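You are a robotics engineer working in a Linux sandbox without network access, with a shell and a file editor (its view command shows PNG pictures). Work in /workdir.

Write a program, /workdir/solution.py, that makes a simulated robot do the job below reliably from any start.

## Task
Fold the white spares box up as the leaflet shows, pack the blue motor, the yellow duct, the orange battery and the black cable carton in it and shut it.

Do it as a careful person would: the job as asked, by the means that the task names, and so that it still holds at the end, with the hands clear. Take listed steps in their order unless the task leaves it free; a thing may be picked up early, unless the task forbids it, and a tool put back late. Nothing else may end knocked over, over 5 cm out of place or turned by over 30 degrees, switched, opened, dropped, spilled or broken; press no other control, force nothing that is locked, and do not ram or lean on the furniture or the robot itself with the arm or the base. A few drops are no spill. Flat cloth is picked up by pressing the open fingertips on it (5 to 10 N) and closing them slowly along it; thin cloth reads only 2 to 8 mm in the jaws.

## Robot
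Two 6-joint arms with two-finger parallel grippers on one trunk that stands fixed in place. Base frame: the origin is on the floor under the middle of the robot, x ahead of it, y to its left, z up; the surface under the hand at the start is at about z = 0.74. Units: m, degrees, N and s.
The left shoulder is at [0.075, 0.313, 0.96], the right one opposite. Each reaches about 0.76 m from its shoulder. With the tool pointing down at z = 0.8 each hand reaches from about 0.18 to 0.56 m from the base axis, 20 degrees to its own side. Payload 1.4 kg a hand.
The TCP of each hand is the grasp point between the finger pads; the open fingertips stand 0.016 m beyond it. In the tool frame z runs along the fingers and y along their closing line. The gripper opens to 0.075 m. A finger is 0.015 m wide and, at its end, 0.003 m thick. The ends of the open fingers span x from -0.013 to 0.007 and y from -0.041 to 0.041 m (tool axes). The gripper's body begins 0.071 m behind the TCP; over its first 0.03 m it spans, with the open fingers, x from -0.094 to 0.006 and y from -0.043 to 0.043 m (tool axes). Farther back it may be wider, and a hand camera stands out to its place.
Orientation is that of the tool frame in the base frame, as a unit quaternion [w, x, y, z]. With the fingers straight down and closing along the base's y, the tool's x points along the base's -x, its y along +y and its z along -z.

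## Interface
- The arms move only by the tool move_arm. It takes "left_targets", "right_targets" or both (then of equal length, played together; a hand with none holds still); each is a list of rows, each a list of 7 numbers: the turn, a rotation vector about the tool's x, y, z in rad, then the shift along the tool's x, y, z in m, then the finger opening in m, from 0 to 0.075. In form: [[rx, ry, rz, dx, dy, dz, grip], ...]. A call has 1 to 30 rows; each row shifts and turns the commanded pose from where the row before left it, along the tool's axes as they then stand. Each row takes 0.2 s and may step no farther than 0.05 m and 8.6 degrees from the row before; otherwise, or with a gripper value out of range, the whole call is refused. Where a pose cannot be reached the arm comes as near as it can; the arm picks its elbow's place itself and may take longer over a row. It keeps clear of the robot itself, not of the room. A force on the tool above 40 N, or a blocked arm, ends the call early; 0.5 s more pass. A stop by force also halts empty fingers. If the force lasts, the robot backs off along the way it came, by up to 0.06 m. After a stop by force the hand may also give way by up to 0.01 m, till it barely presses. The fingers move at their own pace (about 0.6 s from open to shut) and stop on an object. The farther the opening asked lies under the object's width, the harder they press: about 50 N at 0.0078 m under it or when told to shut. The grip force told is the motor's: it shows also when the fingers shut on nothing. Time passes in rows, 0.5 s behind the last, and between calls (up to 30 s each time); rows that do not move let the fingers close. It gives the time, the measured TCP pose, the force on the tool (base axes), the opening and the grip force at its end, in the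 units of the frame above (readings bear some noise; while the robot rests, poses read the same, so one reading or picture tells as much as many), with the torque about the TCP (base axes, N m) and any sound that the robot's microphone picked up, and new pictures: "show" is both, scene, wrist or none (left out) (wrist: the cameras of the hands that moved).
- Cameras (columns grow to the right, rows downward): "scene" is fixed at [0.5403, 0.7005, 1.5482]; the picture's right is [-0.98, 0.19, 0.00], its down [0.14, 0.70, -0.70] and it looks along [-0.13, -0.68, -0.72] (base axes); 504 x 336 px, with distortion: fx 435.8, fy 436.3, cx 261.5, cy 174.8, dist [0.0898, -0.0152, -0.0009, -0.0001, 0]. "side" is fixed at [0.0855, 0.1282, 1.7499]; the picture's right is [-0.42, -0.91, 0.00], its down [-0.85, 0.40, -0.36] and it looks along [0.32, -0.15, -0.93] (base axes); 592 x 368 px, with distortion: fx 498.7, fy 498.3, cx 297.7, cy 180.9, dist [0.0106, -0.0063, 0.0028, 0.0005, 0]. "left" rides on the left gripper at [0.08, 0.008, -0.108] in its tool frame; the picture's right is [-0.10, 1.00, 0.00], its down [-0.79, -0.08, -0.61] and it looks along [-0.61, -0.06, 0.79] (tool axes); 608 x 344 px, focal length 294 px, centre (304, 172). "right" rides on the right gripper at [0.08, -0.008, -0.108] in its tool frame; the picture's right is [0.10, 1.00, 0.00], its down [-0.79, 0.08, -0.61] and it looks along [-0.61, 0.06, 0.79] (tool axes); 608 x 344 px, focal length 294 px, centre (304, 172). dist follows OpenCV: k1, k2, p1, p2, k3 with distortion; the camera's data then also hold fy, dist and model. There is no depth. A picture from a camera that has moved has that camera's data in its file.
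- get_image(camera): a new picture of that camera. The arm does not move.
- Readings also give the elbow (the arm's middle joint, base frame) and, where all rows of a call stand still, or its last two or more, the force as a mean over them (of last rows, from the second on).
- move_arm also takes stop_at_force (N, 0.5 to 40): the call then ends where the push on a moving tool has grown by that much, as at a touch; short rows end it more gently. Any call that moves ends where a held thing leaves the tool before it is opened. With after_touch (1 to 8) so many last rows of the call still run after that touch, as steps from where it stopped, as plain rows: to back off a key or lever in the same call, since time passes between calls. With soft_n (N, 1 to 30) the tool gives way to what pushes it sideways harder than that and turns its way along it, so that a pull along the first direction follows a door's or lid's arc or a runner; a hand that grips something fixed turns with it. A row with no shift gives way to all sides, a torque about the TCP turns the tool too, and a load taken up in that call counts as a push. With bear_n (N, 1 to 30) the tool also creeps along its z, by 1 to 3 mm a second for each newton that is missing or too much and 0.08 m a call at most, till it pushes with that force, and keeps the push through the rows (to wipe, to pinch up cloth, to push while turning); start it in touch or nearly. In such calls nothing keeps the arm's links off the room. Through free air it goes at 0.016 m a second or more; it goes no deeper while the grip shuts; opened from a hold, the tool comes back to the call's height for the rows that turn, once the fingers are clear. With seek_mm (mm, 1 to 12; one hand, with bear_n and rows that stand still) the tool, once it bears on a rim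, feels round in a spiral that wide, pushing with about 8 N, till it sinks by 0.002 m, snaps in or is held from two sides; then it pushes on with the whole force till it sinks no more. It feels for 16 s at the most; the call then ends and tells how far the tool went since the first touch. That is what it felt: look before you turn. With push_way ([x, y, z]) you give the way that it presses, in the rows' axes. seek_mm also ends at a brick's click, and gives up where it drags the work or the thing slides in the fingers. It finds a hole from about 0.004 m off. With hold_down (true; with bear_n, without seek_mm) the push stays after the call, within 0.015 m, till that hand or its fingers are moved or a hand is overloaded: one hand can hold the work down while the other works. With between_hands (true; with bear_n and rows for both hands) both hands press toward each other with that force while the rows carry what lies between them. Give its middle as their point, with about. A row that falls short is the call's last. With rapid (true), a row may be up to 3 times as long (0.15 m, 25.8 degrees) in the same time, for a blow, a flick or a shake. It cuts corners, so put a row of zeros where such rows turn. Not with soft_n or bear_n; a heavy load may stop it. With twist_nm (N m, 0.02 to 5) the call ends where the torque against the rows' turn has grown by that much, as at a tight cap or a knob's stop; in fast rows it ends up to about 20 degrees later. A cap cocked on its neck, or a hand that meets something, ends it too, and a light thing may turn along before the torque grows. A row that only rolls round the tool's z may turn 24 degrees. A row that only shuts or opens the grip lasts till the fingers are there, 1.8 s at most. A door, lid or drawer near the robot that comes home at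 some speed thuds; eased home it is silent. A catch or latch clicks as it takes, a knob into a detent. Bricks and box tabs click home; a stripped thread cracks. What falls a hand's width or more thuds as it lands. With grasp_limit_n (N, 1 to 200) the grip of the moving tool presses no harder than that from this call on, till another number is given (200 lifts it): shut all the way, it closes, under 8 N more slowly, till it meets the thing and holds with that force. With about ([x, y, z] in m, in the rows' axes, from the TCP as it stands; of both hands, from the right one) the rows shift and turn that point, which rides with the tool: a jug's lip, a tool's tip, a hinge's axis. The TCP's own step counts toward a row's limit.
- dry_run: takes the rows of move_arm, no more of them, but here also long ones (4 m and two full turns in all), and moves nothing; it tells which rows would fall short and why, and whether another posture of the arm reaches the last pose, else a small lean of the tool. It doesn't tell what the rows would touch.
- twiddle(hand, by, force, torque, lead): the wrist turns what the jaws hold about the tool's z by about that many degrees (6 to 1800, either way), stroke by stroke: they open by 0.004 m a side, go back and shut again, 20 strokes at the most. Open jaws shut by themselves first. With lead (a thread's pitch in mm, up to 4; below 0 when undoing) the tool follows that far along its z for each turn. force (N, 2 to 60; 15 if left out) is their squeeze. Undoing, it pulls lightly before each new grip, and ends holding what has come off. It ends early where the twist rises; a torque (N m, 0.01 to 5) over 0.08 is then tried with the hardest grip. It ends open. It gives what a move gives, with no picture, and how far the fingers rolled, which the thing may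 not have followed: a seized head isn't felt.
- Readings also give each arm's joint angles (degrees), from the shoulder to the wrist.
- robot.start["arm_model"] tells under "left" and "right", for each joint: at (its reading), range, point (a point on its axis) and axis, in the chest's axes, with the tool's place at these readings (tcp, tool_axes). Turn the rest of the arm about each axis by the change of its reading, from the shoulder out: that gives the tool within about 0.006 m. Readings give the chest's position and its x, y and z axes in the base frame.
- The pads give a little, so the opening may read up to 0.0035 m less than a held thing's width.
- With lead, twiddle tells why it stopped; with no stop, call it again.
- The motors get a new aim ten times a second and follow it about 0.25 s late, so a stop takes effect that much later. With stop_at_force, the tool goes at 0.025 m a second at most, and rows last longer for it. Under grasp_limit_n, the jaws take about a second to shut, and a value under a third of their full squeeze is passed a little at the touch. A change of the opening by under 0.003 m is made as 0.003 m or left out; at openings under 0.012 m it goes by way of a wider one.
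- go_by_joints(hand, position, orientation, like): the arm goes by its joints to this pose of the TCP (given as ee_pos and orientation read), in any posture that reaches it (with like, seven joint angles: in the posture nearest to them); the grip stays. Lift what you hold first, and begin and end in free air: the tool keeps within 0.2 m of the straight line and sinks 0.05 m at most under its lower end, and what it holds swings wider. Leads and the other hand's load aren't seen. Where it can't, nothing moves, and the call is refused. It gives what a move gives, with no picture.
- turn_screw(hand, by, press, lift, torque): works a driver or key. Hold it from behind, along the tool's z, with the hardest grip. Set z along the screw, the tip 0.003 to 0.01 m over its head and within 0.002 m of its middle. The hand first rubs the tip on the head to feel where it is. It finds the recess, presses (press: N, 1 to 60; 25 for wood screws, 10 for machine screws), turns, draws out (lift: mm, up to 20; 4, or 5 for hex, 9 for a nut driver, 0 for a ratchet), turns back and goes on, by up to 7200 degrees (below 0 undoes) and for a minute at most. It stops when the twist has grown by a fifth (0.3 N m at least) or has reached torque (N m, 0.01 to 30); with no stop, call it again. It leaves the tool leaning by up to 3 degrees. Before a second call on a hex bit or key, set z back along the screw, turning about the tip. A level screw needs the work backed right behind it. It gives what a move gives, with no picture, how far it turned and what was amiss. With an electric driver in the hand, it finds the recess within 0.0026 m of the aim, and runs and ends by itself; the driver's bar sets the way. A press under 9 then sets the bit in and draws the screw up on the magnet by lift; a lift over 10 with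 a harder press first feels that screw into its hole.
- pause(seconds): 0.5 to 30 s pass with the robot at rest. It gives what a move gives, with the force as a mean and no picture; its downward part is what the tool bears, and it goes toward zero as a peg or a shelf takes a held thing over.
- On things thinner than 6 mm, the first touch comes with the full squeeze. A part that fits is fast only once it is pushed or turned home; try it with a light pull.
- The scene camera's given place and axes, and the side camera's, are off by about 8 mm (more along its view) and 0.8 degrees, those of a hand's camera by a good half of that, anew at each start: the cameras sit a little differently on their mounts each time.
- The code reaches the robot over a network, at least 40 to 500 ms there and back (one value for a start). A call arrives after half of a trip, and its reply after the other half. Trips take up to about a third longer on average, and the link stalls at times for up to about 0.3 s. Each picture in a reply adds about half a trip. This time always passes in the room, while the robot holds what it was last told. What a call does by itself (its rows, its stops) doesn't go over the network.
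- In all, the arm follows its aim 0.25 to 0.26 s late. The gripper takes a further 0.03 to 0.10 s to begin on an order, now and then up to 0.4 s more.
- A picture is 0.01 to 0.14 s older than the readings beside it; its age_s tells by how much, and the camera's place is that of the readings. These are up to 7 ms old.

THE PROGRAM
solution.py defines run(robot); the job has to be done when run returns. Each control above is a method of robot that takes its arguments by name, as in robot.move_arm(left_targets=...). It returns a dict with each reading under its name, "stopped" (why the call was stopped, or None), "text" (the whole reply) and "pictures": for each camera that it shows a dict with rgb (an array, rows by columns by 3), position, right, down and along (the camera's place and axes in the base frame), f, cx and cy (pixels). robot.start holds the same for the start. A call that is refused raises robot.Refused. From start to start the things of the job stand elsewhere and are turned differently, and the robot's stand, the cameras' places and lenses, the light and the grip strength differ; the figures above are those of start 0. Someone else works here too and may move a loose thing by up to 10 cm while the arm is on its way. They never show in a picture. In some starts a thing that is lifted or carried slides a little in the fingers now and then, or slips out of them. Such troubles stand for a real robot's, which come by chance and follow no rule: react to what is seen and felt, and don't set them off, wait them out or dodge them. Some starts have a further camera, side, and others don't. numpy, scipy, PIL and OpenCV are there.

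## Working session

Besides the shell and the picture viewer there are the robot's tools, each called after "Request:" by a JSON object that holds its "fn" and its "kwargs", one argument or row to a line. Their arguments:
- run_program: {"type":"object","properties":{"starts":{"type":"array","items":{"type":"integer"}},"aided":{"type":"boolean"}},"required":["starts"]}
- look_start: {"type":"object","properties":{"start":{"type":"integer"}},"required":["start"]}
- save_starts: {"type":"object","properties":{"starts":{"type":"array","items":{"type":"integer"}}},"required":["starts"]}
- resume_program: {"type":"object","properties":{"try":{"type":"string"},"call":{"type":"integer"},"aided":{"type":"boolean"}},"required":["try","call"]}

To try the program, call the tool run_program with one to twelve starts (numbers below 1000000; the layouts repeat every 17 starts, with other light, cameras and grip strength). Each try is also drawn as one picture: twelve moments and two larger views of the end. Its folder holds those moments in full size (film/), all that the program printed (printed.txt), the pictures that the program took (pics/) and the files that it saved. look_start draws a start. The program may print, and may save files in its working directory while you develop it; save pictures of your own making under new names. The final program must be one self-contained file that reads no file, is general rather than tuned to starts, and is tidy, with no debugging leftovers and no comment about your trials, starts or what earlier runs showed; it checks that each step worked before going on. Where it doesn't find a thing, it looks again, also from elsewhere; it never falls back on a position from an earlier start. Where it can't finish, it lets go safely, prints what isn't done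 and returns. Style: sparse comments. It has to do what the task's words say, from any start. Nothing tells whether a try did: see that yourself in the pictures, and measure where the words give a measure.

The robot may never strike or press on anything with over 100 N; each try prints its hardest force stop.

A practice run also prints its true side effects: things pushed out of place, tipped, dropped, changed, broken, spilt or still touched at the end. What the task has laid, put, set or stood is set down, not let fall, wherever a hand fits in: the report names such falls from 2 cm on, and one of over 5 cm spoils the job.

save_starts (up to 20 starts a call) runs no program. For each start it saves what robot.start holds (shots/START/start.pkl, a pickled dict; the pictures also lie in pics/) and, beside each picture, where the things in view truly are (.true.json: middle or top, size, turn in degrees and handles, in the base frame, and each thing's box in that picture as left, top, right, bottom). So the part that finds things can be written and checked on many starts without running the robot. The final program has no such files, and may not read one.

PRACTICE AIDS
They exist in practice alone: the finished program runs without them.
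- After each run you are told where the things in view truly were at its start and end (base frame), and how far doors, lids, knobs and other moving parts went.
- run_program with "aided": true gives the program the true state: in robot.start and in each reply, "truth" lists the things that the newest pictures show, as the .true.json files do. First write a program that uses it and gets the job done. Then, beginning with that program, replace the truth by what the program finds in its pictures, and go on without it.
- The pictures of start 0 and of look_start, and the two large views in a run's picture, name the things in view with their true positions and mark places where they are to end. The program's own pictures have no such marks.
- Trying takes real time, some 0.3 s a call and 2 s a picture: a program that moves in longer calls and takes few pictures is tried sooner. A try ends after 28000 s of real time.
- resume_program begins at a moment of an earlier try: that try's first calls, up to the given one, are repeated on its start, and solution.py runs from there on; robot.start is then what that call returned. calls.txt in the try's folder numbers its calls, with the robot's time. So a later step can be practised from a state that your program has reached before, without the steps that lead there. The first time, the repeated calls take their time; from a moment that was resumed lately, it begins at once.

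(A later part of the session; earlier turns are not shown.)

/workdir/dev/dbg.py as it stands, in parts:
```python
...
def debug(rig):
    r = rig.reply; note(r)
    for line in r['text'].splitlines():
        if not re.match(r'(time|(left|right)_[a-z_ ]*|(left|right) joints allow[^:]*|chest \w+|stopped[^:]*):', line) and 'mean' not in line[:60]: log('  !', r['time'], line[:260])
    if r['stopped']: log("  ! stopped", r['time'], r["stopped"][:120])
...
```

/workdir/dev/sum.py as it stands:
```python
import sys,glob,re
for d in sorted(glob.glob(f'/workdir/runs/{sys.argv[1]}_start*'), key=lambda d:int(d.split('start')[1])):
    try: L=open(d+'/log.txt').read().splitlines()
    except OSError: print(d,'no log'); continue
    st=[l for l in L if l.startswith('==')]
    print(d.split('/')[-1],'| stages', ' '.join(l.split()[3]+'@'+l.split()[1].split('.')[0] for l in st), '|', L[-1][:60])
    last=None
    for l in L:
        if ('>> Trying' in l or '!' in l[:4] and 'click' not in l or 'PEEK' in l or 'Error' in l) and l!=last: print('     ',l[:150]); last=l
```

```bash
cd /workdir; python3 dev/sum.py 075 | cut -c1-230
```

```text
075_start34 | stages 1@88 2@125 3@318 4@403 5@462 6@576 7@642 8@690 9@757 10@820 11@897 12@925 13@956 14@985 | >> The box is folded, packed and shut.
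         719.2 PEEK box off [4.7 0.7 0.5]
         763.4 PEEK box off [ 4.1 -0.6 -0. ]
      >> Trying to pack the black cable carton: the fingers missed the black cable carton.
075_start35 | stages 1@78 2@142 3@293 4@348 5@420 6@518 7@575 8@672 9@726 10@774 11@815 12@838 13@864 14@893 | >> The box is folded, packed and shut.
        ! 213.2 stops so far: 1, the hardest at 40 N
        ! stopped 213.2 stopped in row 10 (right hand): the force on the tool passed its limit at 40 N (the readings are from after the stop); t
        ! 216.0 stops so far: 1, the hardest at 40 N
        ! 220.1 stops so far: 1, the hardest at 40 N
        ! 223.7 stops so far: 1, the hardest at 40 N
        ! 226.2 stops so far: 1, the hardest at 40 N
        ! 227.7 stops so far: 1, the hardest at 40 N
        ! 228.5 stops so far: 1, the hardest at 40 N
        ! 231.0 stops so far: 1, the hardest at 40 N
        ! 232.1 stops so far: 1, the hardest at 40 N
        ! 236.8 stops so far: 1, the hardest at 40 N
        ! 238.4 stops so far: 1, the hardest at 40 N
        ! 240.0 stops so far: 1, the hardest at 40 N
        ! 241.2 stops so far: 1, the hardest at 40 N
        ! 242.2 stops so far: 1, the hardest at 40 N
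        ! 243.0 stops so far: 1, the hardest at 40 N
        ! 243.7 stops so far: 1, the hardest at 40 N
        ! 244.5 stops so far: 1, the hardest at 40 N
        ! 245.3 stops so far: 1, the hardest at 40 N
        ! 247.9 stops so far: 1, the hardest at 40 N
        ! 252.0 stops so far: 1, the hardest at 40 N
        ! 255.6 stops so far: 1, the hardest at 40 N
        ! 258.0 stops so far: 1, the hardest at 40 N
        ! 260.0 stops so far: 1, the hardest at 40 N
        ! 262.4 stops so far: 1, the hardest at 40 N
        ! 263.5 stops so far: 1, the hardest at 40 N
        ! 269.2 stops so far: 1, the hardest at 40 N
        ! 270.9 stops so far: 1, the hardest at 40 N
        ! 272.5 stops so far: 1, the hardest at 40 N
        ! 273.7 stops so far: 1, the hardest at 40 N
        ! 274.7 stops so far: 1, the hardest at 40 N
        ! 275.4 stops so far: 1, the hardest at 40 N
        ! 276.2 stops so far: 1, the hardest at 40 N
        ! 277.0 stops so far: 1, the hardest at 40 N
        ! 277.8 stops so far: 1, the hardest at 40 N
        ! 279.0 stops so far: 1, the hardest at 40 N
        ! 281.4 stops so far: 1, the hardest at 40 N
        ! 285.0 stops so far: 1, the hardest at 40 N
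        ! 287.4 stops so far: 1, the hardest at 40 N
        ! 289.0 stops so far: 1, the hardest at 40 N
        ! 291.9 stops so far: 1, the hardest at 40 N
        ! 293.0 stops so far: 1, the hardest at 40 N
        ! 301.6 stops so far: 1, the hardest at 40 N
        ! 303.3 stops so far: 1, the hardest at 40 N
        ! 304.9 stops so far: 1, the hardest at 40 N
        ! 306.1 stops so far: 1, the hardest at 40 N
        ! 306.9 stops so far: 1, the hardest at 40 N
        ! 307.6 stops so far: 1, the hardest at 40 N
        ! 308.4 stops so far: 1, the hardest at 40 N
        ! 309.2 stops so far: 1, the hardest at 40 N
        ! 310.1 stops so far: 1, the hardest at 40 N
        ! 311.7 stops so far: 1, the hardest at 40 N
        ! 312.6 stops so far: 1, the hardest at 40 N
        ! 318.9 stops so far: 1, the hardest at 40 N
        ! 322.4 stops so far: 1, the hardest at 40 N
        ! 326.8 stops so far: 1, the hardest at 40 N
        ! 330.7 stops so far: 1, the hardest at 40 N
        ! 331.5 stops so far: 1, the hardest at 40 N
        ! 332.2 stops so far: 1, the hardest at 40 N
        ! 333.0 stops so far: 1, the hardest at 40 N
        ! 336.2 stops so far: 1, the hardest at 40 N
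        ! 337.2 stops so far: 1, the hardest at 40 N
        ! 339.8 stops so far: 1, the hardest at 40 N
        ! 342.8 stops so far: 1, the hardest at 40 N
        ! 344.5 stops so far: 1, the hardest at 40 N
        ! 346.9 stops so far: 1, the hardest at 40 N
        ! 348.0 stops so far: 1, the hardest at 40 N
        ! 353.7 stops so far: 1, the hardest at 40 N
        ! 355.4 stops so far: 1, the hardest at 40 N
        ! 356.1 stops so far: 1, the hardest at 40 N
        ! 356.9 stops so far: 1, the hardest at 40 N
        ! 357.7 stops so far: 1, the hardest at 40 N
        ! 358.5 stops so far: 1, the hardest at 40 N
        ! 359.4 stops so far: 1, the hardest at 40 N
        ! 360.4 stops so far: 1, the hardest at 40 N
        ! 362.6 stops so far: 1, the hardest at 40 N
        ! 363.6 stops so far: 1, the hardest at 40 N
        ! 365.2 stops so far: 1, the hardest at 40 N
        ! 367.8 stops so far: 1, the hardest at 40 N
        ! 368.9 stops so far: 1, the hardest at 40 N
        ! 375.4 stops so far: 1, the hardest at 40 N
        ! 377.1 stops so far: 1, the hardest at 40 N
        ! 378.7 stops so far: 1, the hardest at 40 N
        ! 379.9 stops so far: 1, the hardest at 40 N
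        ! 380.6 stops so far: 1, the hardest at 40 N
        ! 381.4 stops so far: 1, the hardest at 40 N
        ! 382.2 stops so far: 1, the hardest at 40 N
        ! 383.0 stops so far: 1, the hardest at 40 N
        ! 384.8 stops so far: 1, the hardest at 40 N
        ! 385.7 stops so far: 1, the hardest at 40 N
        ! 390.6 stops so far: 1, the hardest at 40 N
        ! 394.2 stops so far: 1, the hardest at 40 N
        ! 398.6 stops so far: 1, the hardest at 40 N
        ! 402.5 stops so far: 1, the hardest at 40 N
        ! 403.3 stops so far: 1, the hardest at 40 N
        ! 404.0 stops so far: 1, the hardest at 40 N
        ! 404.8 stops so far: 1, the hardest at 40 N
        ! 405.6 stops so far: 1, the hardest at 40 N
        ! 406.4 stops so far: 1, the hardest at 40 N
        ! 409.6 stops so far: 1, the hardest at 40 N
        ! 410.6 stops so far: 1, the hardest at 40 N
        ! 413.1 stops so far: 1, the hardest at 40 N
        ! 416.1 stops so far: 1, the hardest at 40 N
        ! 417.7 stops so far: 1, the hardest at 40 N
        ! 419.8 stops so far: 1, the hardest at 40 N
        ! 420.8 stops so far: 1, the hardest at 40 N
        ! 432.2 stops so far: 1, the hardest at 40 N
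        ! 433.7 stops so far: 1, the hardest at 40 N
        ! 434.4 stops so far: 1, the hardest at 40 N
        ! 435.2 stops so far: 1, the hardest at 40 N
        ! 436.2 stops so far: 1, the hardest at 40 N
        ! 437.2 stops so far: 1, the hardest at 40 N
        ! 441.0 stops so far: 1, the hardest at 40 N
        ! 441.8 stops so far: 1, the hardest at 40 N
        ! 442.5 stops so far: 1, the hardest at 40 N
        ! 444.1 stops so far: 1, the hardest at 40 N
        ! 447.9 stops so far: 1, the hardest at 40 N
        ! 448.9 stops so far: 1, the hardest at 40 N
        ! 455.3 stops so far: 1, the hardest at 40 N
        ! 456.8 stops so far: 1, the hardest at 40 N
        ! 457.6 stops so far: 1, the hardest at 40 N
        ! 458.4 stops so far: 1, the hardest at 40 N
        ! 459.1 stops so far: 1, the hardest at 40 N
        ! 459.9 stops so far: 1, the hardest at 40 N
        ! 460.9 stops so far: 1, the hardest at 40 N
        ! 461.9 stops so far: 1, the hardest at 40 N
        ! 462.9 stops so far: 1, the hardest at 40 N
        ! 464.4 stops so far: 1, the hardest at 40 N
        ! 465.6 stops so far: 1, the hardest at 40 N
        ! 468.2 stops so far: 1, the hardest at 40 N
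        ! 469.6 stops so far: 1, the hardest at 40 N
        ! 471.6 stops so far: 1, the hardest at 40 N
        ! 473.5 stops so far: 1, the hardest at 40 N
        ! 474.2 stops so far: 1, the hardest at 40 N
        ! 475.8 stops so far: 1, the hardest at 40 N
        ! 479.3 stops so far: 1, the hardest at 40 N
        ! 480.4 stops so far: 1, the hardest at 40 N
        ! 485.9 stops so far: 1, the hardest at 40 N
        ! 487.5 stops so far: 1, the hardest at 40 N
        ! 489.1 stops so far: 1, the hardest at 40 N
        ! 490.3 stops so far: 1, the hardest at 40 N
        ! 491.3 stops so far: 1, the hardest at 40 N
        ! 492.1 stops so far: 1, the hardest at 40 N
        ! 492.8 stops so far: 1, the hardest at 40 N
        ! 494.2 stops so far: 1, the hardest at 40 N
        ! 499.6 stops so far: 1, the hardest at 40 N
        ! 501.2 stops so far: 1, the hardest at 40 N
        ! 502.1 stops so far: 1, the hardest at 40 N
        ! 503.0 stops so far: 1, the hardest at 40 N
        ! 504.2 stops so far: 1, the hardest at 40 N
        ! 505.0 stops so far: 1, the hardest at 40 N
        ! 506.0 stops so far: 1, the hardest at 40 N
        ! 507.0 stops so far: 1, the hardest at 40 N
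        ! 508.6 stops so far: 1, the hardest at 40 N
        ! 510.4 stops so far: 1, the hardest at 40 N
        ! 511.4 stops so far: 1, the hardest at 40 N
        ! 512.4 stops so far: 1, the hardest at 40 N
        ! 513.8 stops so far: 1, the hardest at 40 N
        ! 515.4 stops so far: 1, the hardest at 40 N
        ! 517.8 stops so far: 1, the hardest at 40 N
        ! 518.9 stops so far: 1, the hardest at 40 N
        ! 524.2 stops so far: 1, the hardest at 40 N
        ! 525.7 stops so far: 1, the hardest at 40 N
        ! 526.5 stops so far: 1, the hardest at 40 N
        ! 527.3 stops so far: 1, the hardest at 40 N
        ! 528.1 stops so far: 1, the hardest at 40 N
        ! 528.8 stops so far: 1, the hardest at 40 N
        ! 529.8 stops so far: 1, the hardest at 40 N
        ! 530.8 stops so far: 1, the hardest at 40 N
        ! 533.0 stops so far: 1, the hardest at 40 N
        ! 533.8 stops so far: 1, the hardest at 40 N
        ! 534.5 stops so far: 1, the hardest at 40 N
        ! 535.4 stops so far: 1, the hardest at 40 N
        ! 536.2 stops so far: 1, the hardest at 40 N
        ! 537.8 stops so far: 1, the hardest at 40 N
        ! 540.7 stops so far: 1, the hardest at 40 N
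        ! 541.8 stops so far: 1, the hardest at 40 N
        ! 545.9 stops so far: 1, the hardest at 40 N
        ! 547.5 stops so far: 1, the hardest at 40 N
        ! 548.3 stops so far: 1, the hardest at 40 N
        ! 549.1 stops so far: 1, the hardest at 40 N
        ! 550.0 stops so far: 1, the hardest at 40 N
        ! 551.0 stops so far: 1, the hardest at 40 N
        ! 552.0 stops so far: 1, the hardest at 40 N
        ! 553.0 stops so far: 1, the hardest at 40 N
        ! 553.8 stops so far: 1, the hardest at 40 N
        ! 554.5 stops so far: 1, the hardest at 40 N
        ! 555.3 stops so far: 1, the hardest at 40 N
        ! 556.1 stops so far: 1, the hardest at 40 N
        ! 557.7 stops so far: 1, the hardest at 40 N
        ! 558.6 stops so far: 1, the hardest at 40 N
        ! 560.2 stops so far: 1, the hardest at 40 N
        ! 565.0 left hand out of reach, approached as far as the arm can: row 21 (row 21: the arm would meet the other arm; short by 0.006 m and 1.0 degrees
        ! 565.0 stops so far: 1, the hardest at 40 N
      >> Trying to raise the lid: the arm fell short.
        ! 565.8 stops so far: 1, the hardest at 40 N
        ! 566.7 stops so far: 1, the hardest at 40 N
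        ! 567.7 stops so far: 1, the hardest at 40 N
        ! 568.6 stops so far: 1, the hardest at 40 N
        ! 569.8 stops so far: 1, the hardest at 40 N
        ! 570.8 stops so far: 1, the hardest at 40 N
        ! 571.8 stops so far: 1, the hardest at 40 N
        ! 574.2 stops so far: 1, the hardest at 40 N
        ! 575.3 stops so far: 1, the hardest at 40 N
        ! 584.5 stops so far: 1, the hardest at 40 N
        ! 586.0 stops so far: 1, the hardest at 40 N
        ! 586.8 stops so far: 1, the hardest at 40 N
        ! 587.5 stops so far: 1, the hardest at 40 N
        ! 588.3 stops so far: 1, the hardest at 40 N
        ! 589.1 stops so far: 1, the hardest at 40 N
        ! 590.1 stops so far: 1, the hardest at 40 N
        ! 591.0 stops so far: 1, the hardest at 40 N
        ! 592.2 stops so far: 1, the hardest at 40 N
        ! 593.0 stops so far: 1, the hardest at 40 N
        ! 593.8 stops so far: 1, the hardest at 40 N
        ! 594.6 stops so far: 1, the hardest at 40 N
        ! 595.4 stops so far: 1, the hardest at 40 N
        ! 596.1 stops so far: 1, the hardest at 40 N
        ! 596.9 left hand out of reach, approached as far as the arm can: row 1 (row 1: the arm would meet the robot's body; short by 0.006 m and 0.0 degree
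        ! 596.9 stops so far: 1, the hardest at 40 N
      >> Trying to fold the left wing: the arm fell short.
        ! 597.7 stops so far: 1, the hardest at 40 N
        ! 598.5 stops so far: 1, the hardest at 40 N
        ! 599.3 stops so far: 1, the hardest at 40 N
        ! 600.3 stops so far: 1, the hardest at 40 N
        ! 601.3 stops so far: 1, the hardest at 40 N
        ! 602.8 stops so far: 1, the hardest at 40 N
        ! 603.7 stops so far: 1, the hardest at 40 N
        ! 604.7 stops so far: 1, the hardest at 40 N
        ! 609.9 stops so far: 1, the hardest at 40 N
        ! 611.2 stops so far: 1, the hardest at 40 N
        ! 616.8 stops so far: 1, the hardest at 40 N
        ! 618.2 stops so far: 1, the hardest at 40 N
        ! 619.0 stops so far: 1, the hardest at 40 N
        ! 619.8 stops so far: 1, the hardest at 40 N
        ! 620.5 stops so far: 1, the hardest at 40 N
        ! 621.5 stops so far: 1, the hardest at 40 N
        ! 622.5 stops so far: 1, the hardest at 40 N
        ! 624.7 stops so far: 1, the hardest at 40 N
        ! 625.5 stops so far: 1, the hardest at 40 N
        ! 626.2 stops so far: 1, the hardest at 40 N
        ! 627.8 stops so far: 1, the hardest at 40 N
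        ! 630.5 stops so far: 1, the hardest at 40 N
        ! 631.6 stops so far: 1, the hardest at 40 N
        ! 639.5 stops so far: 1, the hardest at 40 N
        ! 641.0 stops so far: 1, the hardest at 40 N
        ! 641.8 stops so far: 1, the hardest at 40 N
        ! 642.5 stops so far: 1, the hardest at 40 N
        ! 643.5 stops so far: 1, the hardest at 40 N
        ! 644.9 stops so far: 1, the hardest at 40 N
        ! 646.1 stops so far: 1, the hardest at 40 N
        ! 646.9 stops so far: 1, the hardest at 40 N
        ! 647.6 stops so far: 1, the hardest at 40 N
        ! 648.4 stops so far: 1, the hardest at 40 N
        ! 649.3 stops so far: 1, the hardest at 40 N
        ! 650.1 stops so far: 1, the hardest at 40 N
        ! 652.4 stops so far: 1, the hardest at 40 N
        ! 653.4 stops so far: 1, the hardest at 40 N
        ! 658.8 stops so far: 1, the hardest at 40 N
        ! 662.3 stops so far: 1, the hardest at 40 N
        ! 666.4 stops so far: 1, the hardest at 40 N
        ! 667.9 stops so far: 1, the hardest at 40 N
        ! 671.0 stops so far: 1, the hardest at 40 N
        ! 672.1 stops so far: 1, the hardest at 40 N
        ! 678.1 stops so far: 1, the hardest at 40 N
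        ! 679.6 stops so far: 1, the hardest at 40 N
        ! 680.4 stops so far: 1, the hardest at 40 N
        ! 681.1 stops so far: 1, the hardest at 40 N
< truncated lines 275-2942 >
        ! 556.3 stops so far: 1, the hardest at 40 N
        ! 557.7 stops so far: 1, the hardest at 40 N
        ! 559.7 stops so far: 1, the hardest at 40 N
        ! 561.4 stops so far: 1, the hardest at 40 N
        ! 562.2 stops so far: 1, the hardest at 40 N
        ! 563.7 stops so far: 1, the hardest at 40 N
        ! 567.4 stops so far: 1, the hardest at 40 N
        ! 568.5 stops so far: 1, the hardest at 40 N
        ! 573.8 stops so far: 1, the hardest at 40 N
        ! 575.2 stops so far: 1, the hardest at 40 N
        ! 576.8 stops so far: 1, the hardest at 40 N
        ! 578.0 stops so far: 1, the hardest at 40 N
        ! 578.9 stops so far: 1, the hardest at 40 N
        ! 579.7 stops so far: 1, the hardest at 40 N
        ! 580.4 stops so far: 1, the hardest at 40 N
        ! 581.3 stops so far: 1, the hardest at 40 N
        ! 582.0 stops so far: 1, the hardest at 40 N
        ! 583.4 stops so far: 1, the hardest at 40 N
        ! 588.2 stops so far: 1, the hardest at 40 N
        ! 589.7 stops so far: 1, the hardest at 40 N
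        ! 590.6 stops so far: 1, the hardest at 40 N
        ! 591.4 stops so far: 1, the hardest at 40 N
        ! 592.6 stops so far: 1, the hardest at 40 N
        ! 593.3 stops so far: 1, the hardest at 40 N
        ! 594.7 stops so far: 1, the hardest at 40 N
        ! 595.6 stops so far: 1, the hardest at 40 N
        ! 597.0 stops so far: 1, the hardest at 40 N
        ! 598.8 stops so far: 1, the hardest at 40 N
        ! 599.7 stops so far: 1, the hardest at 40 N
        ! 600.7 stops so far: 1, the hardest at 40 N
        ! 602.0 stops so far: 1, the hardest at 40 N
        ! 603.6 stops so far: 1, the hardest at 40 N
        ! 606.0 stops so far: 1, the hardest at 40 N
        ! 607.1 stops so far: 1, the hardest at 40 N
        ! 612.6 stops so far: 1, the hardest at 40 N
        ! 613.9 stops so far: 1, the hardest at 40 N
        ! 614.7 stops so far: 1, the hardest at 40 N
        ! 615.4 stops so far: 1, the hardest at 40 N
        ! 616.3 stops so far: 1, the hardest at 40 N
        ! 617.2 stops so far: 1, the hardest at 40 N
        ! 618.2 stops so far: 1, the hardest at 40 N
        ! 620.4 stops so far: 1, the hardest at 40 N
        ! 621.9 stops so far: 1, the hardest at 40 N
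        ! 624.3 stops so far: 1, the hardest at 40 N
        ! 625.4 stops so far: 1, the hardest at 40 N
        ! 628.8 stops so far: 1, the hardest at 40 N
        ! 630.0 stops so far: 1, the hardest at 40 N
        ! 630.8 stops so far: 1, the hardest at 40 N
        ! 631.5 stops so far: 1, the hardest at 40 N
        ! 632.3 stops so far: 1, the hardest at 40 N
        ! 633.0 stops so far: 1, the hardest at 40 N
        ! 634.0 stops so far: 1, the hardest at 40 N
        ! 635.0 stops so far: 1, the hardest at 40 N
        ! 635.9 stops so far: 1, the hardest at 40 N
        ! 636.9 stops so far: 1, the hardest at 40 N
        ! 638.4 stops so far: 1, the hardest at 40 N
        ! 639.4 stops so far: 1, the hardest at 40 N
        ! 641.0 stops so far: 1, the hardest at 40 N
        ! 645.7 stops so far: 1, the hardest at 40 N
        ! 648.3 stops so far: 1, the hardest at 40 N
        ! 650.6 stops so far: 1, the hardest at 40 N
        ! 652.2 stops so far: 1, the hardest at 40 N
        ! 654.2 stops so far: 1, the hardest at 40 N
        ! 655.3 stops so far: 1, the hardest at 40 N
        ! 661.0 stops so far: 1, the hardest at 40 N
        ! 662.2 stops so far: 1, the hardest at 40 N
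        ! 663.0 stops so far: 1, the hardest at 40 N
        ! 663.8 stops so far: 1, the hardest at 40 N
        ! 664.5 stops so far: 1, the hardest at 40 N
        ! 665.3 stops so far: 1, the hardest at 40 N
        ! 666.2 stops so far: 1, the hardest at 40 N
        ! 667.2 stops so far: 1, the hardest at 40 N
        ! 669.3 stops so far: 1, the hardest at 40 N
        ! 670.2 stops so far: 1, the hardest at 40 N
        ! 671.0 stops so far: 1, the hardest at 40 N
        ! 672.5 stops so far: 1, the hardest at 40 N
        ! 675.7 stops so far: 1, the hardest at 40 N
        ! 676.7 stops so far: 1, the hardest at 40 N
        ! 684.5 stops so far: 1, the hardest at 40 N
        ! 685.8 stops so far: 1, the hardest at 40 N
        ! 686.6 stops so far: 1, the hardest at 40 N
        ! 687.4 stops so far: 1, the hardest at 40 N
        ! 688.5 stops so far: 1, the hardest at 40 N
        ! 689.5 stops so far: 1, the hardest at 40 N
        ! 690.7 stops so far: 1, the hardest at 40 N
        ! 691.4 stops so far: 1, the hardest at 40 N
        ! 692.2 stops so far: 1, the hardest at 40 N
        ! 694.7 stops so far: 1, the hardest at 40 N
        ! 695.7 stops so far: 1, the hardest at 40 N
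        ! 701.3 stops so far: 1, the hardest at 40 N
        ! 704.8 stops so far: 1, the hardest at 40 N
        ! 709.0 stops so far: 1, the hardest at 40 N
        ! 710.6 stops so far: 1, the hardest at 40 N
        ! 713.7 stops so far: 1, the hardest at 40 N
        ! 714.8 stops so far: 1, the hardest at 40 N
        ! 719.0 stops so far: 1, the hardest at 40 N
        ! 720.3 stops so far: 1, the hardest at 40 N
        ! 721.0 stops so far: 1, the hardest at 40 N
        ! 721.8 stops so far: 1, the hardest at 40 N
        ! 722.5 stops so far: 1, the hardest at 40 N
        ! 723.3 stops so far: 1, the hardest at 40 N
        ! 724.2 stops so far: 1, the hardest at 40 N
        ! 725.2 stops so far: 1, the hardest at 40 N
        ! 727.4 stops so far: 1, the hardest at 40 N
        ! 728.1 stops so far: 1, the hardest at 40 N
        ! 728.9 stops so far: 1, the hardest at 40 N
        ! 730.5 stops so far: 1, the hardest at 40 N
        ! 732.9 stops so far: 1, the hardest at 40 N
        ! 733.9 stops so far: 1, the hardest at 40 N
        ! 738.3 stops so far: 1, the hardest at 40 N
        ! 739.5 stops so far: 1, the hardest at 40 N
        ! 740.2 stops so far: 1, the hardest at 40 N
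        ! 741.0 stops so far: 1, the hardest at 40 N
        ! 741.8 stops so far: 1, the hardest at 40 N
        ! 742.5 stops so far: 1, the hardest at 40 N
        ! 743.5 stops so far: 1, the hardest at 40 N
        ! 744.4 stops so far: 1, the hardest at 40 N
        ! 745.6 stops so far: 1, the hardest at 40 N
        ! 746.4 stops so far: 1, the hardest at 40 N
        ! 747.1 stops so far: 1, the hardest at 40 N
        ! 747.9 stops so far: 1, the hardest at 40 N
        ! 750.4 stops so far: 1, the hardest at 40 N
        ! 751.4 stops so far: 1, the hardest at 40 N
        ! 757.6 stops so far: 1, the hardest at 40 N
        ! 761.1 stops so far: 1, the hardest at 40 N
        ! 765.1 stops so far: 1, the hardest at 40 N
        ! 766.6 stops so far: 1, the hardest at 40 N
        ! 768.8 stops so far: 1, the hardest at 40 N
        ! 769.8 stops so far: 1, the hardest at 40 N
        ! 775.4 stops so far: 1, the hardest at 40 N
        ! 776.7 stops so far: 1, the hardest at 40 N
        ! 777.4 stops so far: 1, the hardest at 40 N
        ! 778.2 stops so far: 1, the hardest at 40 N
        ! 779.2 stops so far: 1, the hardest at 40 N
        ! 780.2 stops so far: 1, the hardest at 40 N
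        ! 782.4 stops so far: 1, the hardest at 40 N
        ! 783.1 stops so far: 1, the hardest at 40 N
        ! 783.9 stops so far: 1, the hardest at 40 N
        ! 784.6 stops so far: 1, the hardest at 40 N
        ! 786.2 stops so far: 1, the hardest at 40 N
        ! 788.6 stops so far: 1, the hardest at 40 N
        ! 789.7 stops so far: 1, the hardest at 40 N
        ! 793.5 stops so far: 1, the hardest at 40 N
        ! 794.7 stops so far: 1, the hardest at 40 N
        ! 795.5 stops so far: 1, the hardest at 40 N
        ! 796.2 stops so far: 1, the hardest at 40 N
        ! 797.2 stops so far: 1, the hardest at 40 N
        ! 798.1 stops so far: 1, the hardest at 40 N
        ! 799.3 stops so far: 1, the hardest at 40 N
        ! 800.0 stops so far: 1, the hardest at 40 N
        ! 800.8 stops so far: 1, the hardest at 40 N
        ! 801.6 stops so far: 1, the hardest at 40 N
        ! 803.8 stops so far: 1, the hardest at 40 N
        ! 804.7 stops so far: 1, the hardest at 40 N
        ! 808.1 stops so far: 1, the hardest at 40 N
        ! 811.7 stops so far: 1, the hardest at 40 N
        ! 813.2 stops so far: 1, the hardest at 40 N
        ! 816.6 stops so far: 1, the hardest at 40 N
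        ! 817.7 stops so far: 1, the hardest at 40 N
        ! 823.0 stops so far: 1, the hardest at 40 N
        ! 824.2 stops so far: 1, the hardest at 40 N
        ! 825.1 stops so far: 1, the hardest at 40 N
        ! 825.8 stops so far: 1, the hardest at 40 N
        ! 826.6 stops so far: 1, the hardest at 40 N
        ! 827.3 stops so far: 1, the hardest at 40 N
        ! 828.3 stops so far: 1, the hardest at 40 N
        ! 829.2 stops so far: 1, the hardest at 40 N
        ! 833.0 stops so far: 1, the hardest at 40 N
        ! 833.8 stops so far: 1, the hardest at 40 N
        ! 834.5 stops so far: 1, the hardest at 40 N
        ! 836.1 stops so far: 1, the hardest at 40 N
        ! 839.2 stops so far: 1, the hardest at 40 N
        ! 840.3 stops so far: 1, the hardest at 40 N
        ! 846.9 stops so far: 1, the hardest at 40 N
        ! 847.9 stops so far: 1, the hardest at 40 N
        ! 849.2 stops so far: 1, the hardest at 40 N
        ! 850.1 stops so far: 1, the hardest at 40 N
        ! 851.3 stops so far: 1, the hardest at 40 N
        ! 852.7 stops so far: 1, the hardest at 40 N
        ! 858.0 stops so far: 1, the hardest at 40 N
        ! 858.7 stops so far: 1, the hardest at 40 N
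        ! 859.5 stops so far: 1, the hardest at 40 N
        ! 860.2 stops so far: 1, the hardest at 40 N
        ! 861.2 stops so far: 1, the hardest at 40 N
        ! 862.4 stops so far: 1, the hardest at 40 N
        ! 863.3 stops so far: 1, the hardest at 40 N
        ! 865.3 stops so far: 1, the hardest at 40 N
        ! 866.7 stops so far: 1, the hardest at 40 N
        ! 867.7 stops so far: 1, the hardest at 40 N
        ! 872.0 stops so far: 1, the hardest at 40 N
        ! 873.1 stops so far: 1, the hardest at 40 N
        ! 874.3 stops so far: 1, the hardest at 40 N
        ! 875.1 stops so far: 1, the hardest at 40 N
        ! 875.8 stops so far: 1, the hardest at 40 N
        ! 876.8 stops so far: 1, the hardest at 40 N
        ! 878.0 stops so far: 1, the hardest at 40 N
        ! 879.1 stops so far: 1, the hardest at 40 N
        ! 883.0 stops so far: 1, the hardest at 40 N
        ! 883.7 stops so far: 1, the hardest at 40 N
        ! 884.5 stops so far: 1, the hardest at 40 N
        ! 885.3 stops so far: 1, the hardest at 40 N
        ! 886.1 stops so far: 1, the hardest at 40 N
        ! 887.2 stops so far: 1, the hardest at 40 N
        ! 888.2 stops so far: 1, the hardest at 40 N
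        ! 889.6 stops so far: 1, the hardest at 40 N
        ! 891.0 stops so far: 1, the hardest at 40 N
        ! 892.1 stops so far: 1, the hardest at 40 N
        ! 896.7 stops so far: 1, the hardest at 40 N
        ! 897.7 stops so far: 1, the hardest at 40 N
        ! 899.0 stops so far: 1, the hardest at 40 N
        ! 899.8 stops so far: 1, the hardest at 40 N
        ! 900.7 stops so far: 1, the hardest at 40 N
        ! 901.7 stops so far: 1, the hardest at 40 N
        ! 902.8 stops so far: 1, the hardest at 40 N
        ! 906.7 stops so far: 1, the hardest at 40 N
        ! 907.5 stops so far: 1, the hardest at 40 N
        ! 908.2 stops so far: 1, the hardest at 40 N
        ! 909.0 stops so far: 1, the hardest at 40 N
        ! 909.7 stops so far: 1, the hardest at 40 N
        ! 910.9 stops so far: 1, the hardest at 40 N
        ! 911.8 stops so far: 1, the hardest at 40 N
        ! 912.8 stops so far: 1, the hardest at 40 N
        ! 914.3 stops so far: 1, the hardest at 40 N
        ! 915.4 stops so far: 1, the hardest at 40 N
        ! 916.5 stops so far: 1, the hardest at 40 N
        ! 921.7 stops so far: 1, the hardest at 40 N
        ! 922.7 stops so far: 1, the hardest at 40 N
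        ! 924.0 stops so far: 1, the hardest at 40 N
        ! 924.7 stops so far: 1, the hardest at 40 N
        ! 925.7 stops so far: 1, the hardest at 40 N
        ! 927.4 stops so far: 1, the hardest at 40 N
        ! 928.5 stops so far: 1, the hardest at 40 N
        ! 932.3 stops so far: 1, the hardest at 40 N
        ! 933.1 stops so far: 1, the hardest at 40 N
        ! 933.8 stops so far: 1, the hardest at 40 N
        ! 934.6 stops so far: 1, the hardest at 40 N
        ! 935.4 stops so far: 1, the hardest at 40 N
        ! 936.5 stops so far: 1, the hardest at 40 N
        ! 937.5 stops so far: 1, the hardest at 40 N
        ! 938.4 stops so far: 1, the hardest at 40 N
        ! 939.4 stops so far: 1, the hardest at 40 N
        ! 940.5 stops so far: 1, the hardest at 40 N
        ! 941.6 stops so far: 1, the hardest at 40 N
        ! 944.1 stops so far: 1, the hardest at 40 N
        ! 945.4 stops so far: 1, the hardest at 40 N
        ! 946.2 stops so far: 1, the hardest at 40 N
        ! 946.9 stops so far: 1, the hardest at 40 N
        ! 947.9 stops so far: 1, the hardest at 40 N
        ! 948.9 stops so far: 1, the hardest at 40 N
        ! 952.6 stops so far: 1, the hardest at 40 N
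        ! 953.4 stops so far: 1, the hardest at 40 N
        ! 954.2 stops so far: 1, the hardest at 40 N
        ! 955.0 stops so far: 1, the hardest at 40 N
        ! 955.7 stops so far: 1, the hardest at 40 N
        ! 957.3 stops so far: 1, the hardest at 40 N
        ! 959.7 stops so far: 1, the hardest at 40 N
        ! 960.8 stops so far: 1, the hardest at 40 N
        ! 966.3 stops so far: 1, the hardest at 40 N
        ! 968.1 stops so far: 1, the hardest at 40 N
        ! 971.4 stops so far: 1, the hardest at 40 N
        ! 973.7 stops so far: 1, the hardest at 40 N
        ! 974.4 stops so far: 1, the hardest at 40 N
        ! 975.2 stops so far: 1, the hardest at 40 N
        ! 976.0 stops so far: 1, the hardest at 40 N
        ! 976.7 stops so far: 1, the hardest at 40 N
        ! 977.5 stops so far: 1, the hardest at 40 N
        ! 978.2 stops so far: 1, the hardest at 40 N
        ! 979.6 stops so far: 1, the hardest at 40 N
        ! 980.6 stops so far: 1, the hardest at 40 N
        ! 981.5 stops so far: 1, the hardest at 40 N
        ! 982.7 stops so far: 1, the hardest at 40 N
        ! 984.9 stops so far: 1, the hardest at 40 N
        ! 986.5 stops so far: 1, the hardest at 40 N
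        ! 987.2 stops so far: 1, the hardest at 40 N
        ! 989.4 stops so far: 1, the hardest at 40 N
        ! 993.5 stops so far: 1, the hardest at 40 N
        ! 994.5 stops so far: 1, the hardest at 40 N
        ! 1003.0 stops so far: 1, the hardest at 40 N
075_start50 | stages 1@100 2@156 3@376 4@557 5@650 6@924 7@994 8@1077 9@1151 10@1224 11@1291 12@1333 | >> Not done: pack the yellow duct, pack the blue motor, shut
      >> Trying to pack the yellow duct: there is no room to pack the yellow duct.
```

```bash
cd /workdir; sed -i '/stops so far/d' runs/075_start*/log.txt; sed -i "s/|stopped\[^:\]\*):'/|stopped[^:]*|stops so far):'/" dev/dbg.py; grep -c "stops so far" dev/dbg.py; python3 dev/sum.py 075 | cut -c1-200 | awk '!s[$0]++' | head -70
```

```text
1
075_start34 | stages 1@88 2@125 3@318 4@403 5@462 6@576 7@642 8@690 9@757 10@820 11@897 12@925 13@956 14@985 | >> The box is folded, packed and shut.
         719.2 PEEK box off [4.7 0.7 0.5]
         763.4 PEEK box off [ 4.1 -0.6 -0. ]
      >> Trying to pack the black cable carton: the fingers missed the black cable carton.
075_start35 | stages 1@78 2@142 3@293 4@348 5@420 6@518 7@575 8@672 9@726 10@774 11@815 12@838 13@864 14@893 | >> The box is folded, packed and shut.
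        ! stopped 213.2 stopped in row 10 (right hand): the force on the tool passed its limit at 40 N (the readings are from after the stop); t
        ! 565.0 left hand out of reach, approached as far as the arm can: row 21 (row 21: the arm would meet the other arm; short by 0.006 m and 1.0 degrees
      >> Trying to raise the lid: the arm fell short.
        ! 596.9 left hand out of reach, approached as far as the arm can: row 1 (row 1: the arm would meet the robot's body; short by 0.006 m and 0.0 degree
      >> Trying to fold the left wing: the arm fell short.
075_start36 | stages 1@83 2@193 3@398 4@515 5@571 6@678 7@735 8@782 9@840 10@901 11@952 12@981 13@1012 14@1039 | >> The box is folded, packed and shut.
      >> Trying to make room: the left hand cannot reach so far.
      >> Trying to fold in the ears of the left side: the fingers missed the left back ear.
075_start37 | stages 1@87 2@152 3@298 4@379 5@454 6@564 7@623 8@694 9@758 10@816 11@869 12@916 13@949 14@980 | >> Not done: shut the lid.
        ! stopped 540.5 stopped in row 4 (right hand): the held thing left the tool; the commanded pose is now the measured one
      >> Trying to pack the orange battery: the fingers missed the orange battery.
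      >> Trying to shut the lid: the flap will not go in.
      >> Trying to shut the lid: there is no room to shut the lid.
075_start38 | stages 1@89 2@193 3@387 4@471 5@527 6@647 7@712 8@788 9@856 10@920 11@990 12@1021 13@1053 14@1080 | >> Not done: shut the lid.
        ! stopped 297.7 stopped in row 10 (left hand): the force on the tool passed its limit at 40 N (the readings are from after the stop); th
        ! stopped 620.9 stopped in row 4 (right hand): the held thing left the tool; the commanded pose is now the measured one
        ! stopped 1557.6 stopped in row 3 (left hand): the force on the tool passed its limit at 40 N (the readings are from after the stop); the
        ! stopped 1906.6 stopped in row 1 (left hand): the arm was blocked (hand on something outside); the commanded pose is now the measured on
        ! 1909.6 left hand out of reach, approached as far as the arm can: row 11 (row 11: the arm would meet the other arm; short by 0.006 m and 1.0 degree
      >> Trying to shut the lid: the arm fell short.
075_start39 | stages 1@97 2@228 3@434 4@499 5@594 6@722 7@791 8@843 9@918 10@991 11@1051 12@1083 13@1117 14@1154 | >> The box is folded, packed and shut.
        ! stopped 379.9 stopped in row 10 (right hand): the force on the tool passed its limit at 40 N (the readings are from after the stop); t
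        ! stopped 1217.3 stopped in row 6 (left hand): the force on the tool passed its limit at 40 N (the readings are from after the stop); the
075_start41 | stages 1@79 2@186 3@390 4@442 5@514 6@617 7@674 8@734 9@789 10@841 11@884 12@905 13@931 14@959 | >> The box is folded, packed and shut.
      >> Trying to make room: the blue motor has moved.
        ! stopped 589.3 stopped in row 4 (right hand): the held thing left the tool; the commanded pose is now the measured one
075_start42 | stages 1@89 2@131 3@349 4@407 5@467 6@579 7@639 8@706 9@772 10@833 11@888 12@970 13@998 14@1028 | >> The box is folded, packed and shut.
        ! stopped 555.3 stopped in row 4 (right hand): the held thing left the tool; the commanded pose is now the measured one
        ! stopped 909.1 stopped in row 8 (right hand): the held thing left the tool; the commanded pose is now the measured one
      >> Trying to pack the orange battery: stopped in row 8 (right hand): the held thing left the tool; the commanded pose is now the measured one.
075_start43 | stages 1@110 2@180 3@403 4@500 5@597 6@726 7@801 8@924 9@994 10@1060 11@1121 12@1151 13@1185 14@1222 | >> Not done: shut the lid.
        ! stopped 383.8 stopped in row 10 (left hand): the force on the tool passed its limit at 40 N (the readings are from after the stop); th
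        ! stopped 429.9 stopped in row 1 (left hand): the force on the tool passed its limit at 40 N (the readings are from after the stop); the
        ! 831.3 left hand out of reach, approached as far as the arm can: row 2 (row 2: the arm would meet the robot's body; short by 0.012 m and 0.0 degree
075_start44 | stages 1@105 2@235 3@465 4@683 5@827 6@964 7@1042 8@1126 9@1207 10@1286 11@1356 12@1454 13@1494 14@1534 | >> The box is folded, packed and shut.
        ! stopped 361.8 stopped in row 10 (left hand): the force on the tool passed its limit at 40 N (the readings are from after the stop); th
        ! stopped 408.3 stopped in row 10 (right hand): the force on the tool passed its limit at 40 N (the readings are from after the stop); t
        ! 521.6 left hand out of reach, approached as far as the arm can: row 4 (row 4: the arm would meet the robot's body; short by 0.004 m and 0.0 degree
      >> Trying to fold in the ears of the left side: the arm fell short.
      >> Trying to fold in the ears of the left side: the fingers missed the left front ear.
      >> Trying to fold in the ears of the right side: the fingers missed the right front ear.
      >> Trying to pack the orange battery: something is under the orange battery.
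075_start49 | stages 1@77 2@134 3@372 4@427 5@516 6@607 7@655 8@714 9@769 10@817 11@867 12@892 13@916 14@941 | >> The box is folded, packed and shut.
        ! stopped 238.5 stopped in row 10 (right hand): the force on the tool passed its limit at 40 N (the readings are from after the stop); t
075_start50 | stages 1@100 2@156 3@376 4@557 5@650 6@924 7@994 8@1077 9@1151 10@1224 11@1291 12@1333 | >> Not done: pack the yellow duct, pack the blue motor, shut
      >> Trying to pack the yellow duct: there is no room to pack the yellow duct.
```

```bash
cd /workdir; sed -n '/stage 14/,$p' runs/075_start37/log.txt | cut -c1-210 | head -60
```

```text
== 980.0 stage 14 shut the lid | cpu 72
  980.0 move to [372. -25.   5.] swing (left front wall 1 15)
  1000.4 look [373.6 -25.5   5. ] share 0.76 off [ 0.2 -0.4  0. ] 
  1000.4 shut the lid 0.90
      1007.3 [375, -26, 741] 5.0 0 LB=96.4 LID=7.2 LW=90.7 RW=90.2 FL=55.4 [0.5 0.2 1.1] [-0.   1.6 -1.3]
      1010.4 [375, -26, 741] 5.0 0 BW=34.0 LID=7.2 LW=90.7 RW=90.2 FL=55.4 [ 0.4 -3.  -3.6] [ 0.2  1.8 -2.1]
      1013.9 [375, -28, 741] 5.0 0 LB=96.4 RB=92.6 BW=90.7 LID=61.9 LW=90.7 RW=90.2 FL=55.3 [-0.1  0.1 -4.8] [-0.   1.6 -1.6]
  1013.9 over 28.0
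      1016.4 [375, -29, 741] 4.0 0 LB=96.4 RB=91.5 BW=90.7 LID=54.8 LW=90.7 RW=90.2 FL=55.2 [ 0.9 -1.7 -3.9] [-0.  -0.8  1.2]
      1017.3 [375, -29, 741] 4.0 0 LB=96.4 RB=92.0 BW=90.7 LID=54.8 LW=90.7 RW=90.2 FL=55.2 [ 0.6 -2.9 -5.7] [-0.4 -0.5 -0.1]
  1017.3 tuck 0 ajar 34.9 27 [ 0.3 -0.4 42.8] fence 20.9 52.7 55
      1018.7 [375, -30, 741] 4.0 0 LB=96.4 RB=95.1 BW=90.8 LID=54.2 LW=90.7 RW=90.2 FL=55.2 [  0.5  -5.7 -10.3] [-0.1  0.1 -1.4]
  1018.7 tuck 0 ajar 36.3 22.0 [ 0.9  1.4 42.6] fence 17.5 53.6 55.0
      1020.2 [376, -30, 741] 4.0 0 LB=96.5 RB=96.4 BW=90.9 LID=53.6 LW=90.7 RW=90.2 FL=55.2 [  0.7  -7.1 -12.6] [ 0.   0.1 -1.2]
  1020.2 tuck 0 ajar 36.6 17.0 [ 0.9  1.5 42.4] fence 13.8 52.7 55.0
      1021.1 [376, -30, 741] 4.0 0 LB=98.3 RB=98.2 BW=91.0 LID=53.4 LW=90.7 RW=90.2 FL=55.2 [  1.   -8.8 -14.4] [-0.1  0.3  0.3]
  1021.1 tuck 1 ajar 36.6 12.0 [ 0.8  1.4 42.2] fence 5.6 52.4 55.0
      1022.0 [376, -31, 741] 5.0 0 LB=99.9 RB=99.8 BW=91.0 LID=56.9 LW=90.7 RW=90.2 FL=54.9 [  0.7  -7.1 -16. ] [-0.3  1.9 -0.1]
  1022.0 tuck 2 ajar 32.5 7.0 [ 1.   0.2 42.6] fence 5.8 48.4 55.0
      1023.4 [376, -31, 741] 4.0 0 LB=97.1 RB=91.4 BW=86.9 LID=67.2 LW=90.7 RW=90.2 FL=42.1 [  0.7  -7.2 -17.8] [-1.1  7.3  0.7]
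  1023.4 tuck 5 ajar 27.5 2.1 [ 1.2 -0.1 45.5] fence 11.7 42.2 57.9
      1024.5 [376, -31, 741] 4.0 0 LB=89.7 RB=89.1 BW=83.5 LID=71.7 LW=90.7 RW=90.2 FL=27.2 [  1.   -9.  -18.5] [-0.8  8.9  3. ]
  1024.5 tuck 7 ajar 27.9 2.1 [ 1.   2.7 45.4] fence 11.0 48.2 63.9
      1025.6 [376, -31, 742] 4.0 0 LB=89.1 RB=89.0 BW=83.4 LID=72.0 LW=90.6 RW=90.1 FL=11.3 [  1.1 -10.2 -18.9] [-0.9 11.7  1.1]
  1025.6 tuck 9 ajar 28.1 2.1 [ 1.   3.  45.4] fence 10.4 57.5 66.9
      1026.9 [376, -30, 744] 4.0 3 LB=89.1 RB=89.1 BW=84.0 LID=74.8 LW=89.8 RW=89.3 FL=6.8 [  1.2 -11.5 -19.1] [-0.5 16.1 -6.3]
  1026.9 tuck 11 ajar 28.0 2.1 [ 1.   4.7 45.2] fence 8.9 58.1 63.4
      1028.0 [375, -26, 761] 4.0 20 LB=89.3 RB=89.3 BW=86.8 LID=92.1 LW=88.1 RW=87.5 FL=-19.9 [  1.1 -13.3 -18.2] [-0.4 16.5 -7.7]
  1028.0 tuck 13 ajar 27.4 2.1 [ 0.3 14.7 42.7] fence -6.9 61.1 59.5
      1029.2 [374, -25, 761] 4.0 20 LB=89.4 RB=89.4 BW=87.8 LID=91.2 LW=88.1 RW=87.5 FL=-21.5 [  1.3 -14.3 -18.3] [ -0.1  19.7 -10.8]
  1029.2 tuck 15 ajar 27.4 2.1 [ 0.2 13.7 43.3] fence -7.4 60.3 53.5
>> Trying to shut the lid: the flap will not go in.
  1042.5 look [377.2 -52.1   1.4] share 0.67 off [ 0.7 -0.   0.4] LB 96/89 BW 48/52 LID 114/50 FL 96/-5
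>> Trying to shut the lid: there is no room to shut the lid.
  1059.8 look [377.2 -52.1   1.6] share 0.66 off [ 0.8 -0.1  0.6] LB 95/89 BW 47/52 LID 116/50 FL 96/-5
  1059.8 awkward ()
>> Trying to shut the lid: there is no room to shut the lid.
  1069.6 look [377.5 -50.9   1.4] share 0.67 off [1.1 1.1 0.4] LB 96/89 BW 46/52 LID 115/50 FL 96/-5
  1069.6 awkward ()
>> Trying to shut the lid: there is no room to shut the lid.
  1080.0 look [377.6 -52.4   1.3] share 0.65 off [ 1.2 -0.4  0.3] LB 96/89 BW 47/52 LID 114/50 FL 96/-5
  1080.0 awkward ()
>> Trying to shut the lid: there is no room to shut the lid.
  1089.8 look [377.6 -50.8   1.4] share 0.63 off [1.3 1.3 0.4] LB 95/89 BW 47/52 LID 114/50 FL 97/-5
  1089.8 awkward ()
>> Trying to shut the lid: there is no room to shut the lid.
  1099.7 look [376.6 -51.1   1.5] share 0.64 off [0.2 0.9 0.5] LB 95/89 BW 47/52 LID 114/50 FL 97/-5
  1099.7 awkward ()
>> Trying to shut the lid: there is no room to shut the lid.
  1109.9 look [377.  -51.5   1.3] share 0.63 off [0.6 0.6 0.2] LB 95/89 BW 46/52 LID 114/50 FL 97/-5
  1109.9 awkward ()
>> Trying to shut the lid: there is no room to shut the lid.
  1120.5 look [376.9 -51.4   1.6] share 0.65 off [0.5 0.7 0.6] LB 95/89 BW 47/52 LID 115/50 FL 97/-5
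  1120.5 awkward ()
>> Trying to shut the lid: there is no room to shut the lid.
  1130.9 look [377.1 -52.1   1.4] share 0.66 off [ 0.7 -0.   0.4] LB 95/89 BW 48/52 LID 114/50 FL 97/-5
  1130.9 awkward ()
>> Trying to shut the lid: there is no room to shut the lid.
  1141.3 look [377.2 -52.4   1.6] share 0.64 off [ 0.8 -0.3  0.6] LB 95/89 BW 48/52 LID 116/50 FL 97/-5
  1141.3 awkward ()
```

```bash
cd /workdir; for s in 34 35 39 42 44 43; do echo "--- $s"; sed -n '/stage 14/,$p' runs/075_start$s/log.txt | grep -v '^      ' | grep -v -e awkward -e 'no room' | cut -c1-150 | head -19 | awk '/tuck/{n++; if (n%2==0) next} {print}'; done
```

```text
--- 34
== 985.6 stage 14 shut the lid | cpu 72
  985.6 move to [361. -25.   5.] swing (left front wall 1 15)
  1008.9 look [364.4 -25.1   4.9] share 0.67 off [3.  0.7 0. ] 
  1008.9 shut the lid 0.41
  1023.0 over 28.2
  1026.4 tuck 0 ajar 28.5 27 [ 0.4  4.6 33.2] fence 18.9 54.1 55
  1028.3 tuck 0 ajar 28.0 27.0 [-0.5  4.1 33. ] fence 10.5 53.2 55.0
  1030.2 tuck 2 ajar 28.7 27.0 [-1.2  4.2 33.3] fence 7.8 52.6 55.0
  1033.2 tuck 7 ajar 32.1 22.3 [-2.4  7.4 33.1] fence -6.6 48.6 58.4
  1038.1 in -4.2
  1040.8 home -4.0
  1049.1 look [362.8 -33.6   3.9] share 0.72 off [ 3.3 -0.8  0. ] BW 82/87 LID 99/95 FL 55/84
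>> The box is folded, packed and shut.
--- 35
== 893.0 stage 14 shut the lid | cpu 91
  893.0 move to [361. -25.   5.] swing (left front wall 1 15)
  914.1 look [363.8 -24.4   5.1] share 0.72 off [ 1.2 -0.6  0.5] 
  914.1 shut the lid 0.38
  925.2 over 27.3
  928.3 tuck 0 ajar 27.9 27 [ 0.6 -0.8 34.8] fence 21.8 54.1 55
  929.9 tuck 0 ajar 27.9 27.0 [ 0.6 -1.  34.8] fence 13.7 52.5 55.0
  931.4 tuck 2 ajar 28.9 27.0 [ 0.7  0.2 34.9] fence 6.3 51.9 55.0
  934.1 tuck 7 ajar 32.6 22.7 [-0.9  1.2 35.7] fence -9.5 48.0 59.6
  938.5 in -4.7
  941.0 home -3.8
  949.0 look [362.9 -35.9   4.1] share 0.75 off [ 2.3 -2.1  0.5] BW 83/87 LID 99/95 FL 59/85
>> The box is folded, packed and shut.
--- 39
== 1154.8 stage 14 shut the lid | cpu 88
  1154.8 move to [372. -25.   5.] swing (left front wall 1 15)
  1184.8 look [373.3 -24.7   4.9] share 0.70 off [-0.2 -1.2 -0.2] 
  1184.8 shut the lid 0.66
  1201.1 over 24.3
  1204.3 tuck 0 ajar 23.4 27 [-3.4 -0.5 29.7] fence 21.0 55.1 55
  1206.5 tuck 0 ajar 23.9 27.0 [-2.6  0.1 29.8] fence 14.5 53.6 55.0
  1208.7 tuck 2 ajar 25.0 27.0 [-2.3  2.6 29.9] fence 7.9 51.9 55.0
  1211.5 tuck 7 ajar 29.8 27.0 [-3.7  0.6 34.1] fence -13.6 49.0 59.1
  ! stopped 1217.3 stopped in row 6 (left hand): the force on the tool passed its limit at 40 N (the readings are from after the stop); the
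  1220.8 in -4.1
  1223.9 home -3.7
  1232.7 look [374.6 -31.    4.2] share 0.73 off [ 2.  -1.6  0.2] LB 96/89 RB 93/89 BW 82/87 LID 102/95 FL 70/84
  1232.7 ADRIFT left [-1.9 -0.7  0.6 -0.6 -2.7 -1.5]
>> The box is folded, packed and shut.
--- 42
== 1028.4 stage 14 shut the lid | cpu 77
  1028.4 move to [372. -25.  15.] swing (left front wall 1 15)
  1051.7 look [376.3 -24.6  15.1] share 0.75 off [-0.3  0.4  0.1] 
  1051.7 shut the lid 1
  1065.5 over 27.2
  1068.6 tuck 0 ajar 29.7 27 [ 0.6  3.6 34.9] fence 19.2 52.2 55
  1071.0 tuck 0 ajar 23.5 24.1 [-0.3  3.5 27.7] fence 12.1 53.9 55.0
  1073.0 tuck 2 ajar 24.7 24.1 [-0.3  3.8 28.5] fence 11.4 53.1 55.0
  1075.5 tuck 7 ajar 28.7 24.1 [-1.7  0.4 32.6] fence -17.7 50.5 59.1
  1079.4 in -3.3
  1082.1 home -3.0
  1090.0 look [376.9 -27.5  14.7] share 0.80 off [ 1.5  1.1 -0.4] LB 94/90 RB 95/90 BW 84/87 LID 102/93 FL 53/86
>> The box is folded, packed and shut.
--- 44
== 1534.3 stage 14 shut the lid | cpu 122
  1534.3 move to [361. -25.   5.] swing (left front wall 1 15)
  1563.7 look [363.7 -25.8   5.2] share 0.71 off [-0.7  0.1  0.6] 
  1563.7 shut the lid 0.37
  1582.2 over 27.2
  1590.6 tuck 0 ajar 28.8 27 [-0.8  3.1 34.1] fence 19.4 54.8 55
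  1593.1 tuck 0 ajar 27.6 27.0 [-2.1  2.1 33.4] fence 12.7 52.6 55.0
  1595.6 tuck 2 ajar 28.3 27.0 [-1.8  3.1 33.3] fence 7.5 52.9 55.0
  1599.5 tuck 7 ajar 30.9 23.5 [-3.2 -3.4 36.2] fence -18.1 51.4 59.1
  1603.8 in -2.2
  1607.1 home -1.8
  1616.3 look [362.9 -37.5   4.8] share 0.71 off [ 0.5 -0.7  0.1] LB 93/89 RB 94/89? BW 83/87 LID 101/94 FL 52/85
>> The box is folded, packed and shut.
--- 43
== 1222.4 stage 14 shut the lid | cpu 93
  1222.4 move to [372. -25.  15.] swing (left front wall 1 15)
  1247.0 look [373.8 -25.3  15.1] share 0.62 off [0.2 1.8 0.5] FL 49/55
  1247.0 shut the lid 0.90
  1262.6 over 27.4
  1267.5 tuck 0 ajar 35.4 27 [-0.1  0.2 42.8] fence 21.2 53.1 55
  1270.9 tuck 0 ajar 35.3 17.0 [ 0.8 -1.9 42.1] fence 12.8 52.8 55.0
  1273.2 tuck 2 ajar 25.8 12.0 [ 1.8 -4.2 29.8] fence 16.4 51.2 55.0
  1276.0 tuck 7 ajar 26.9 12.0 [ 1.2 -3.2 32.5] fence 9.6 40.9 61.0
  1278.6 tuck 11 ajar 29.5 12.0 [ 0.2 -0.5 36.6] fence 7.0 45.6 73.0
  1284.7 in -3.7
  1287.8 home -2.7
  1296.2 look [376.8 -36.3  14.4] share 0.78 off [ 1.4 -1.6 -0.1] BW 83/87 LID 101/95 FL 36/85
  1315.0 look [376.8 -35.8  14.3] share 0.77 off [ 1.5 -1.1 -0.3] BW 83/87 LID 101/95 FL 36/85
```

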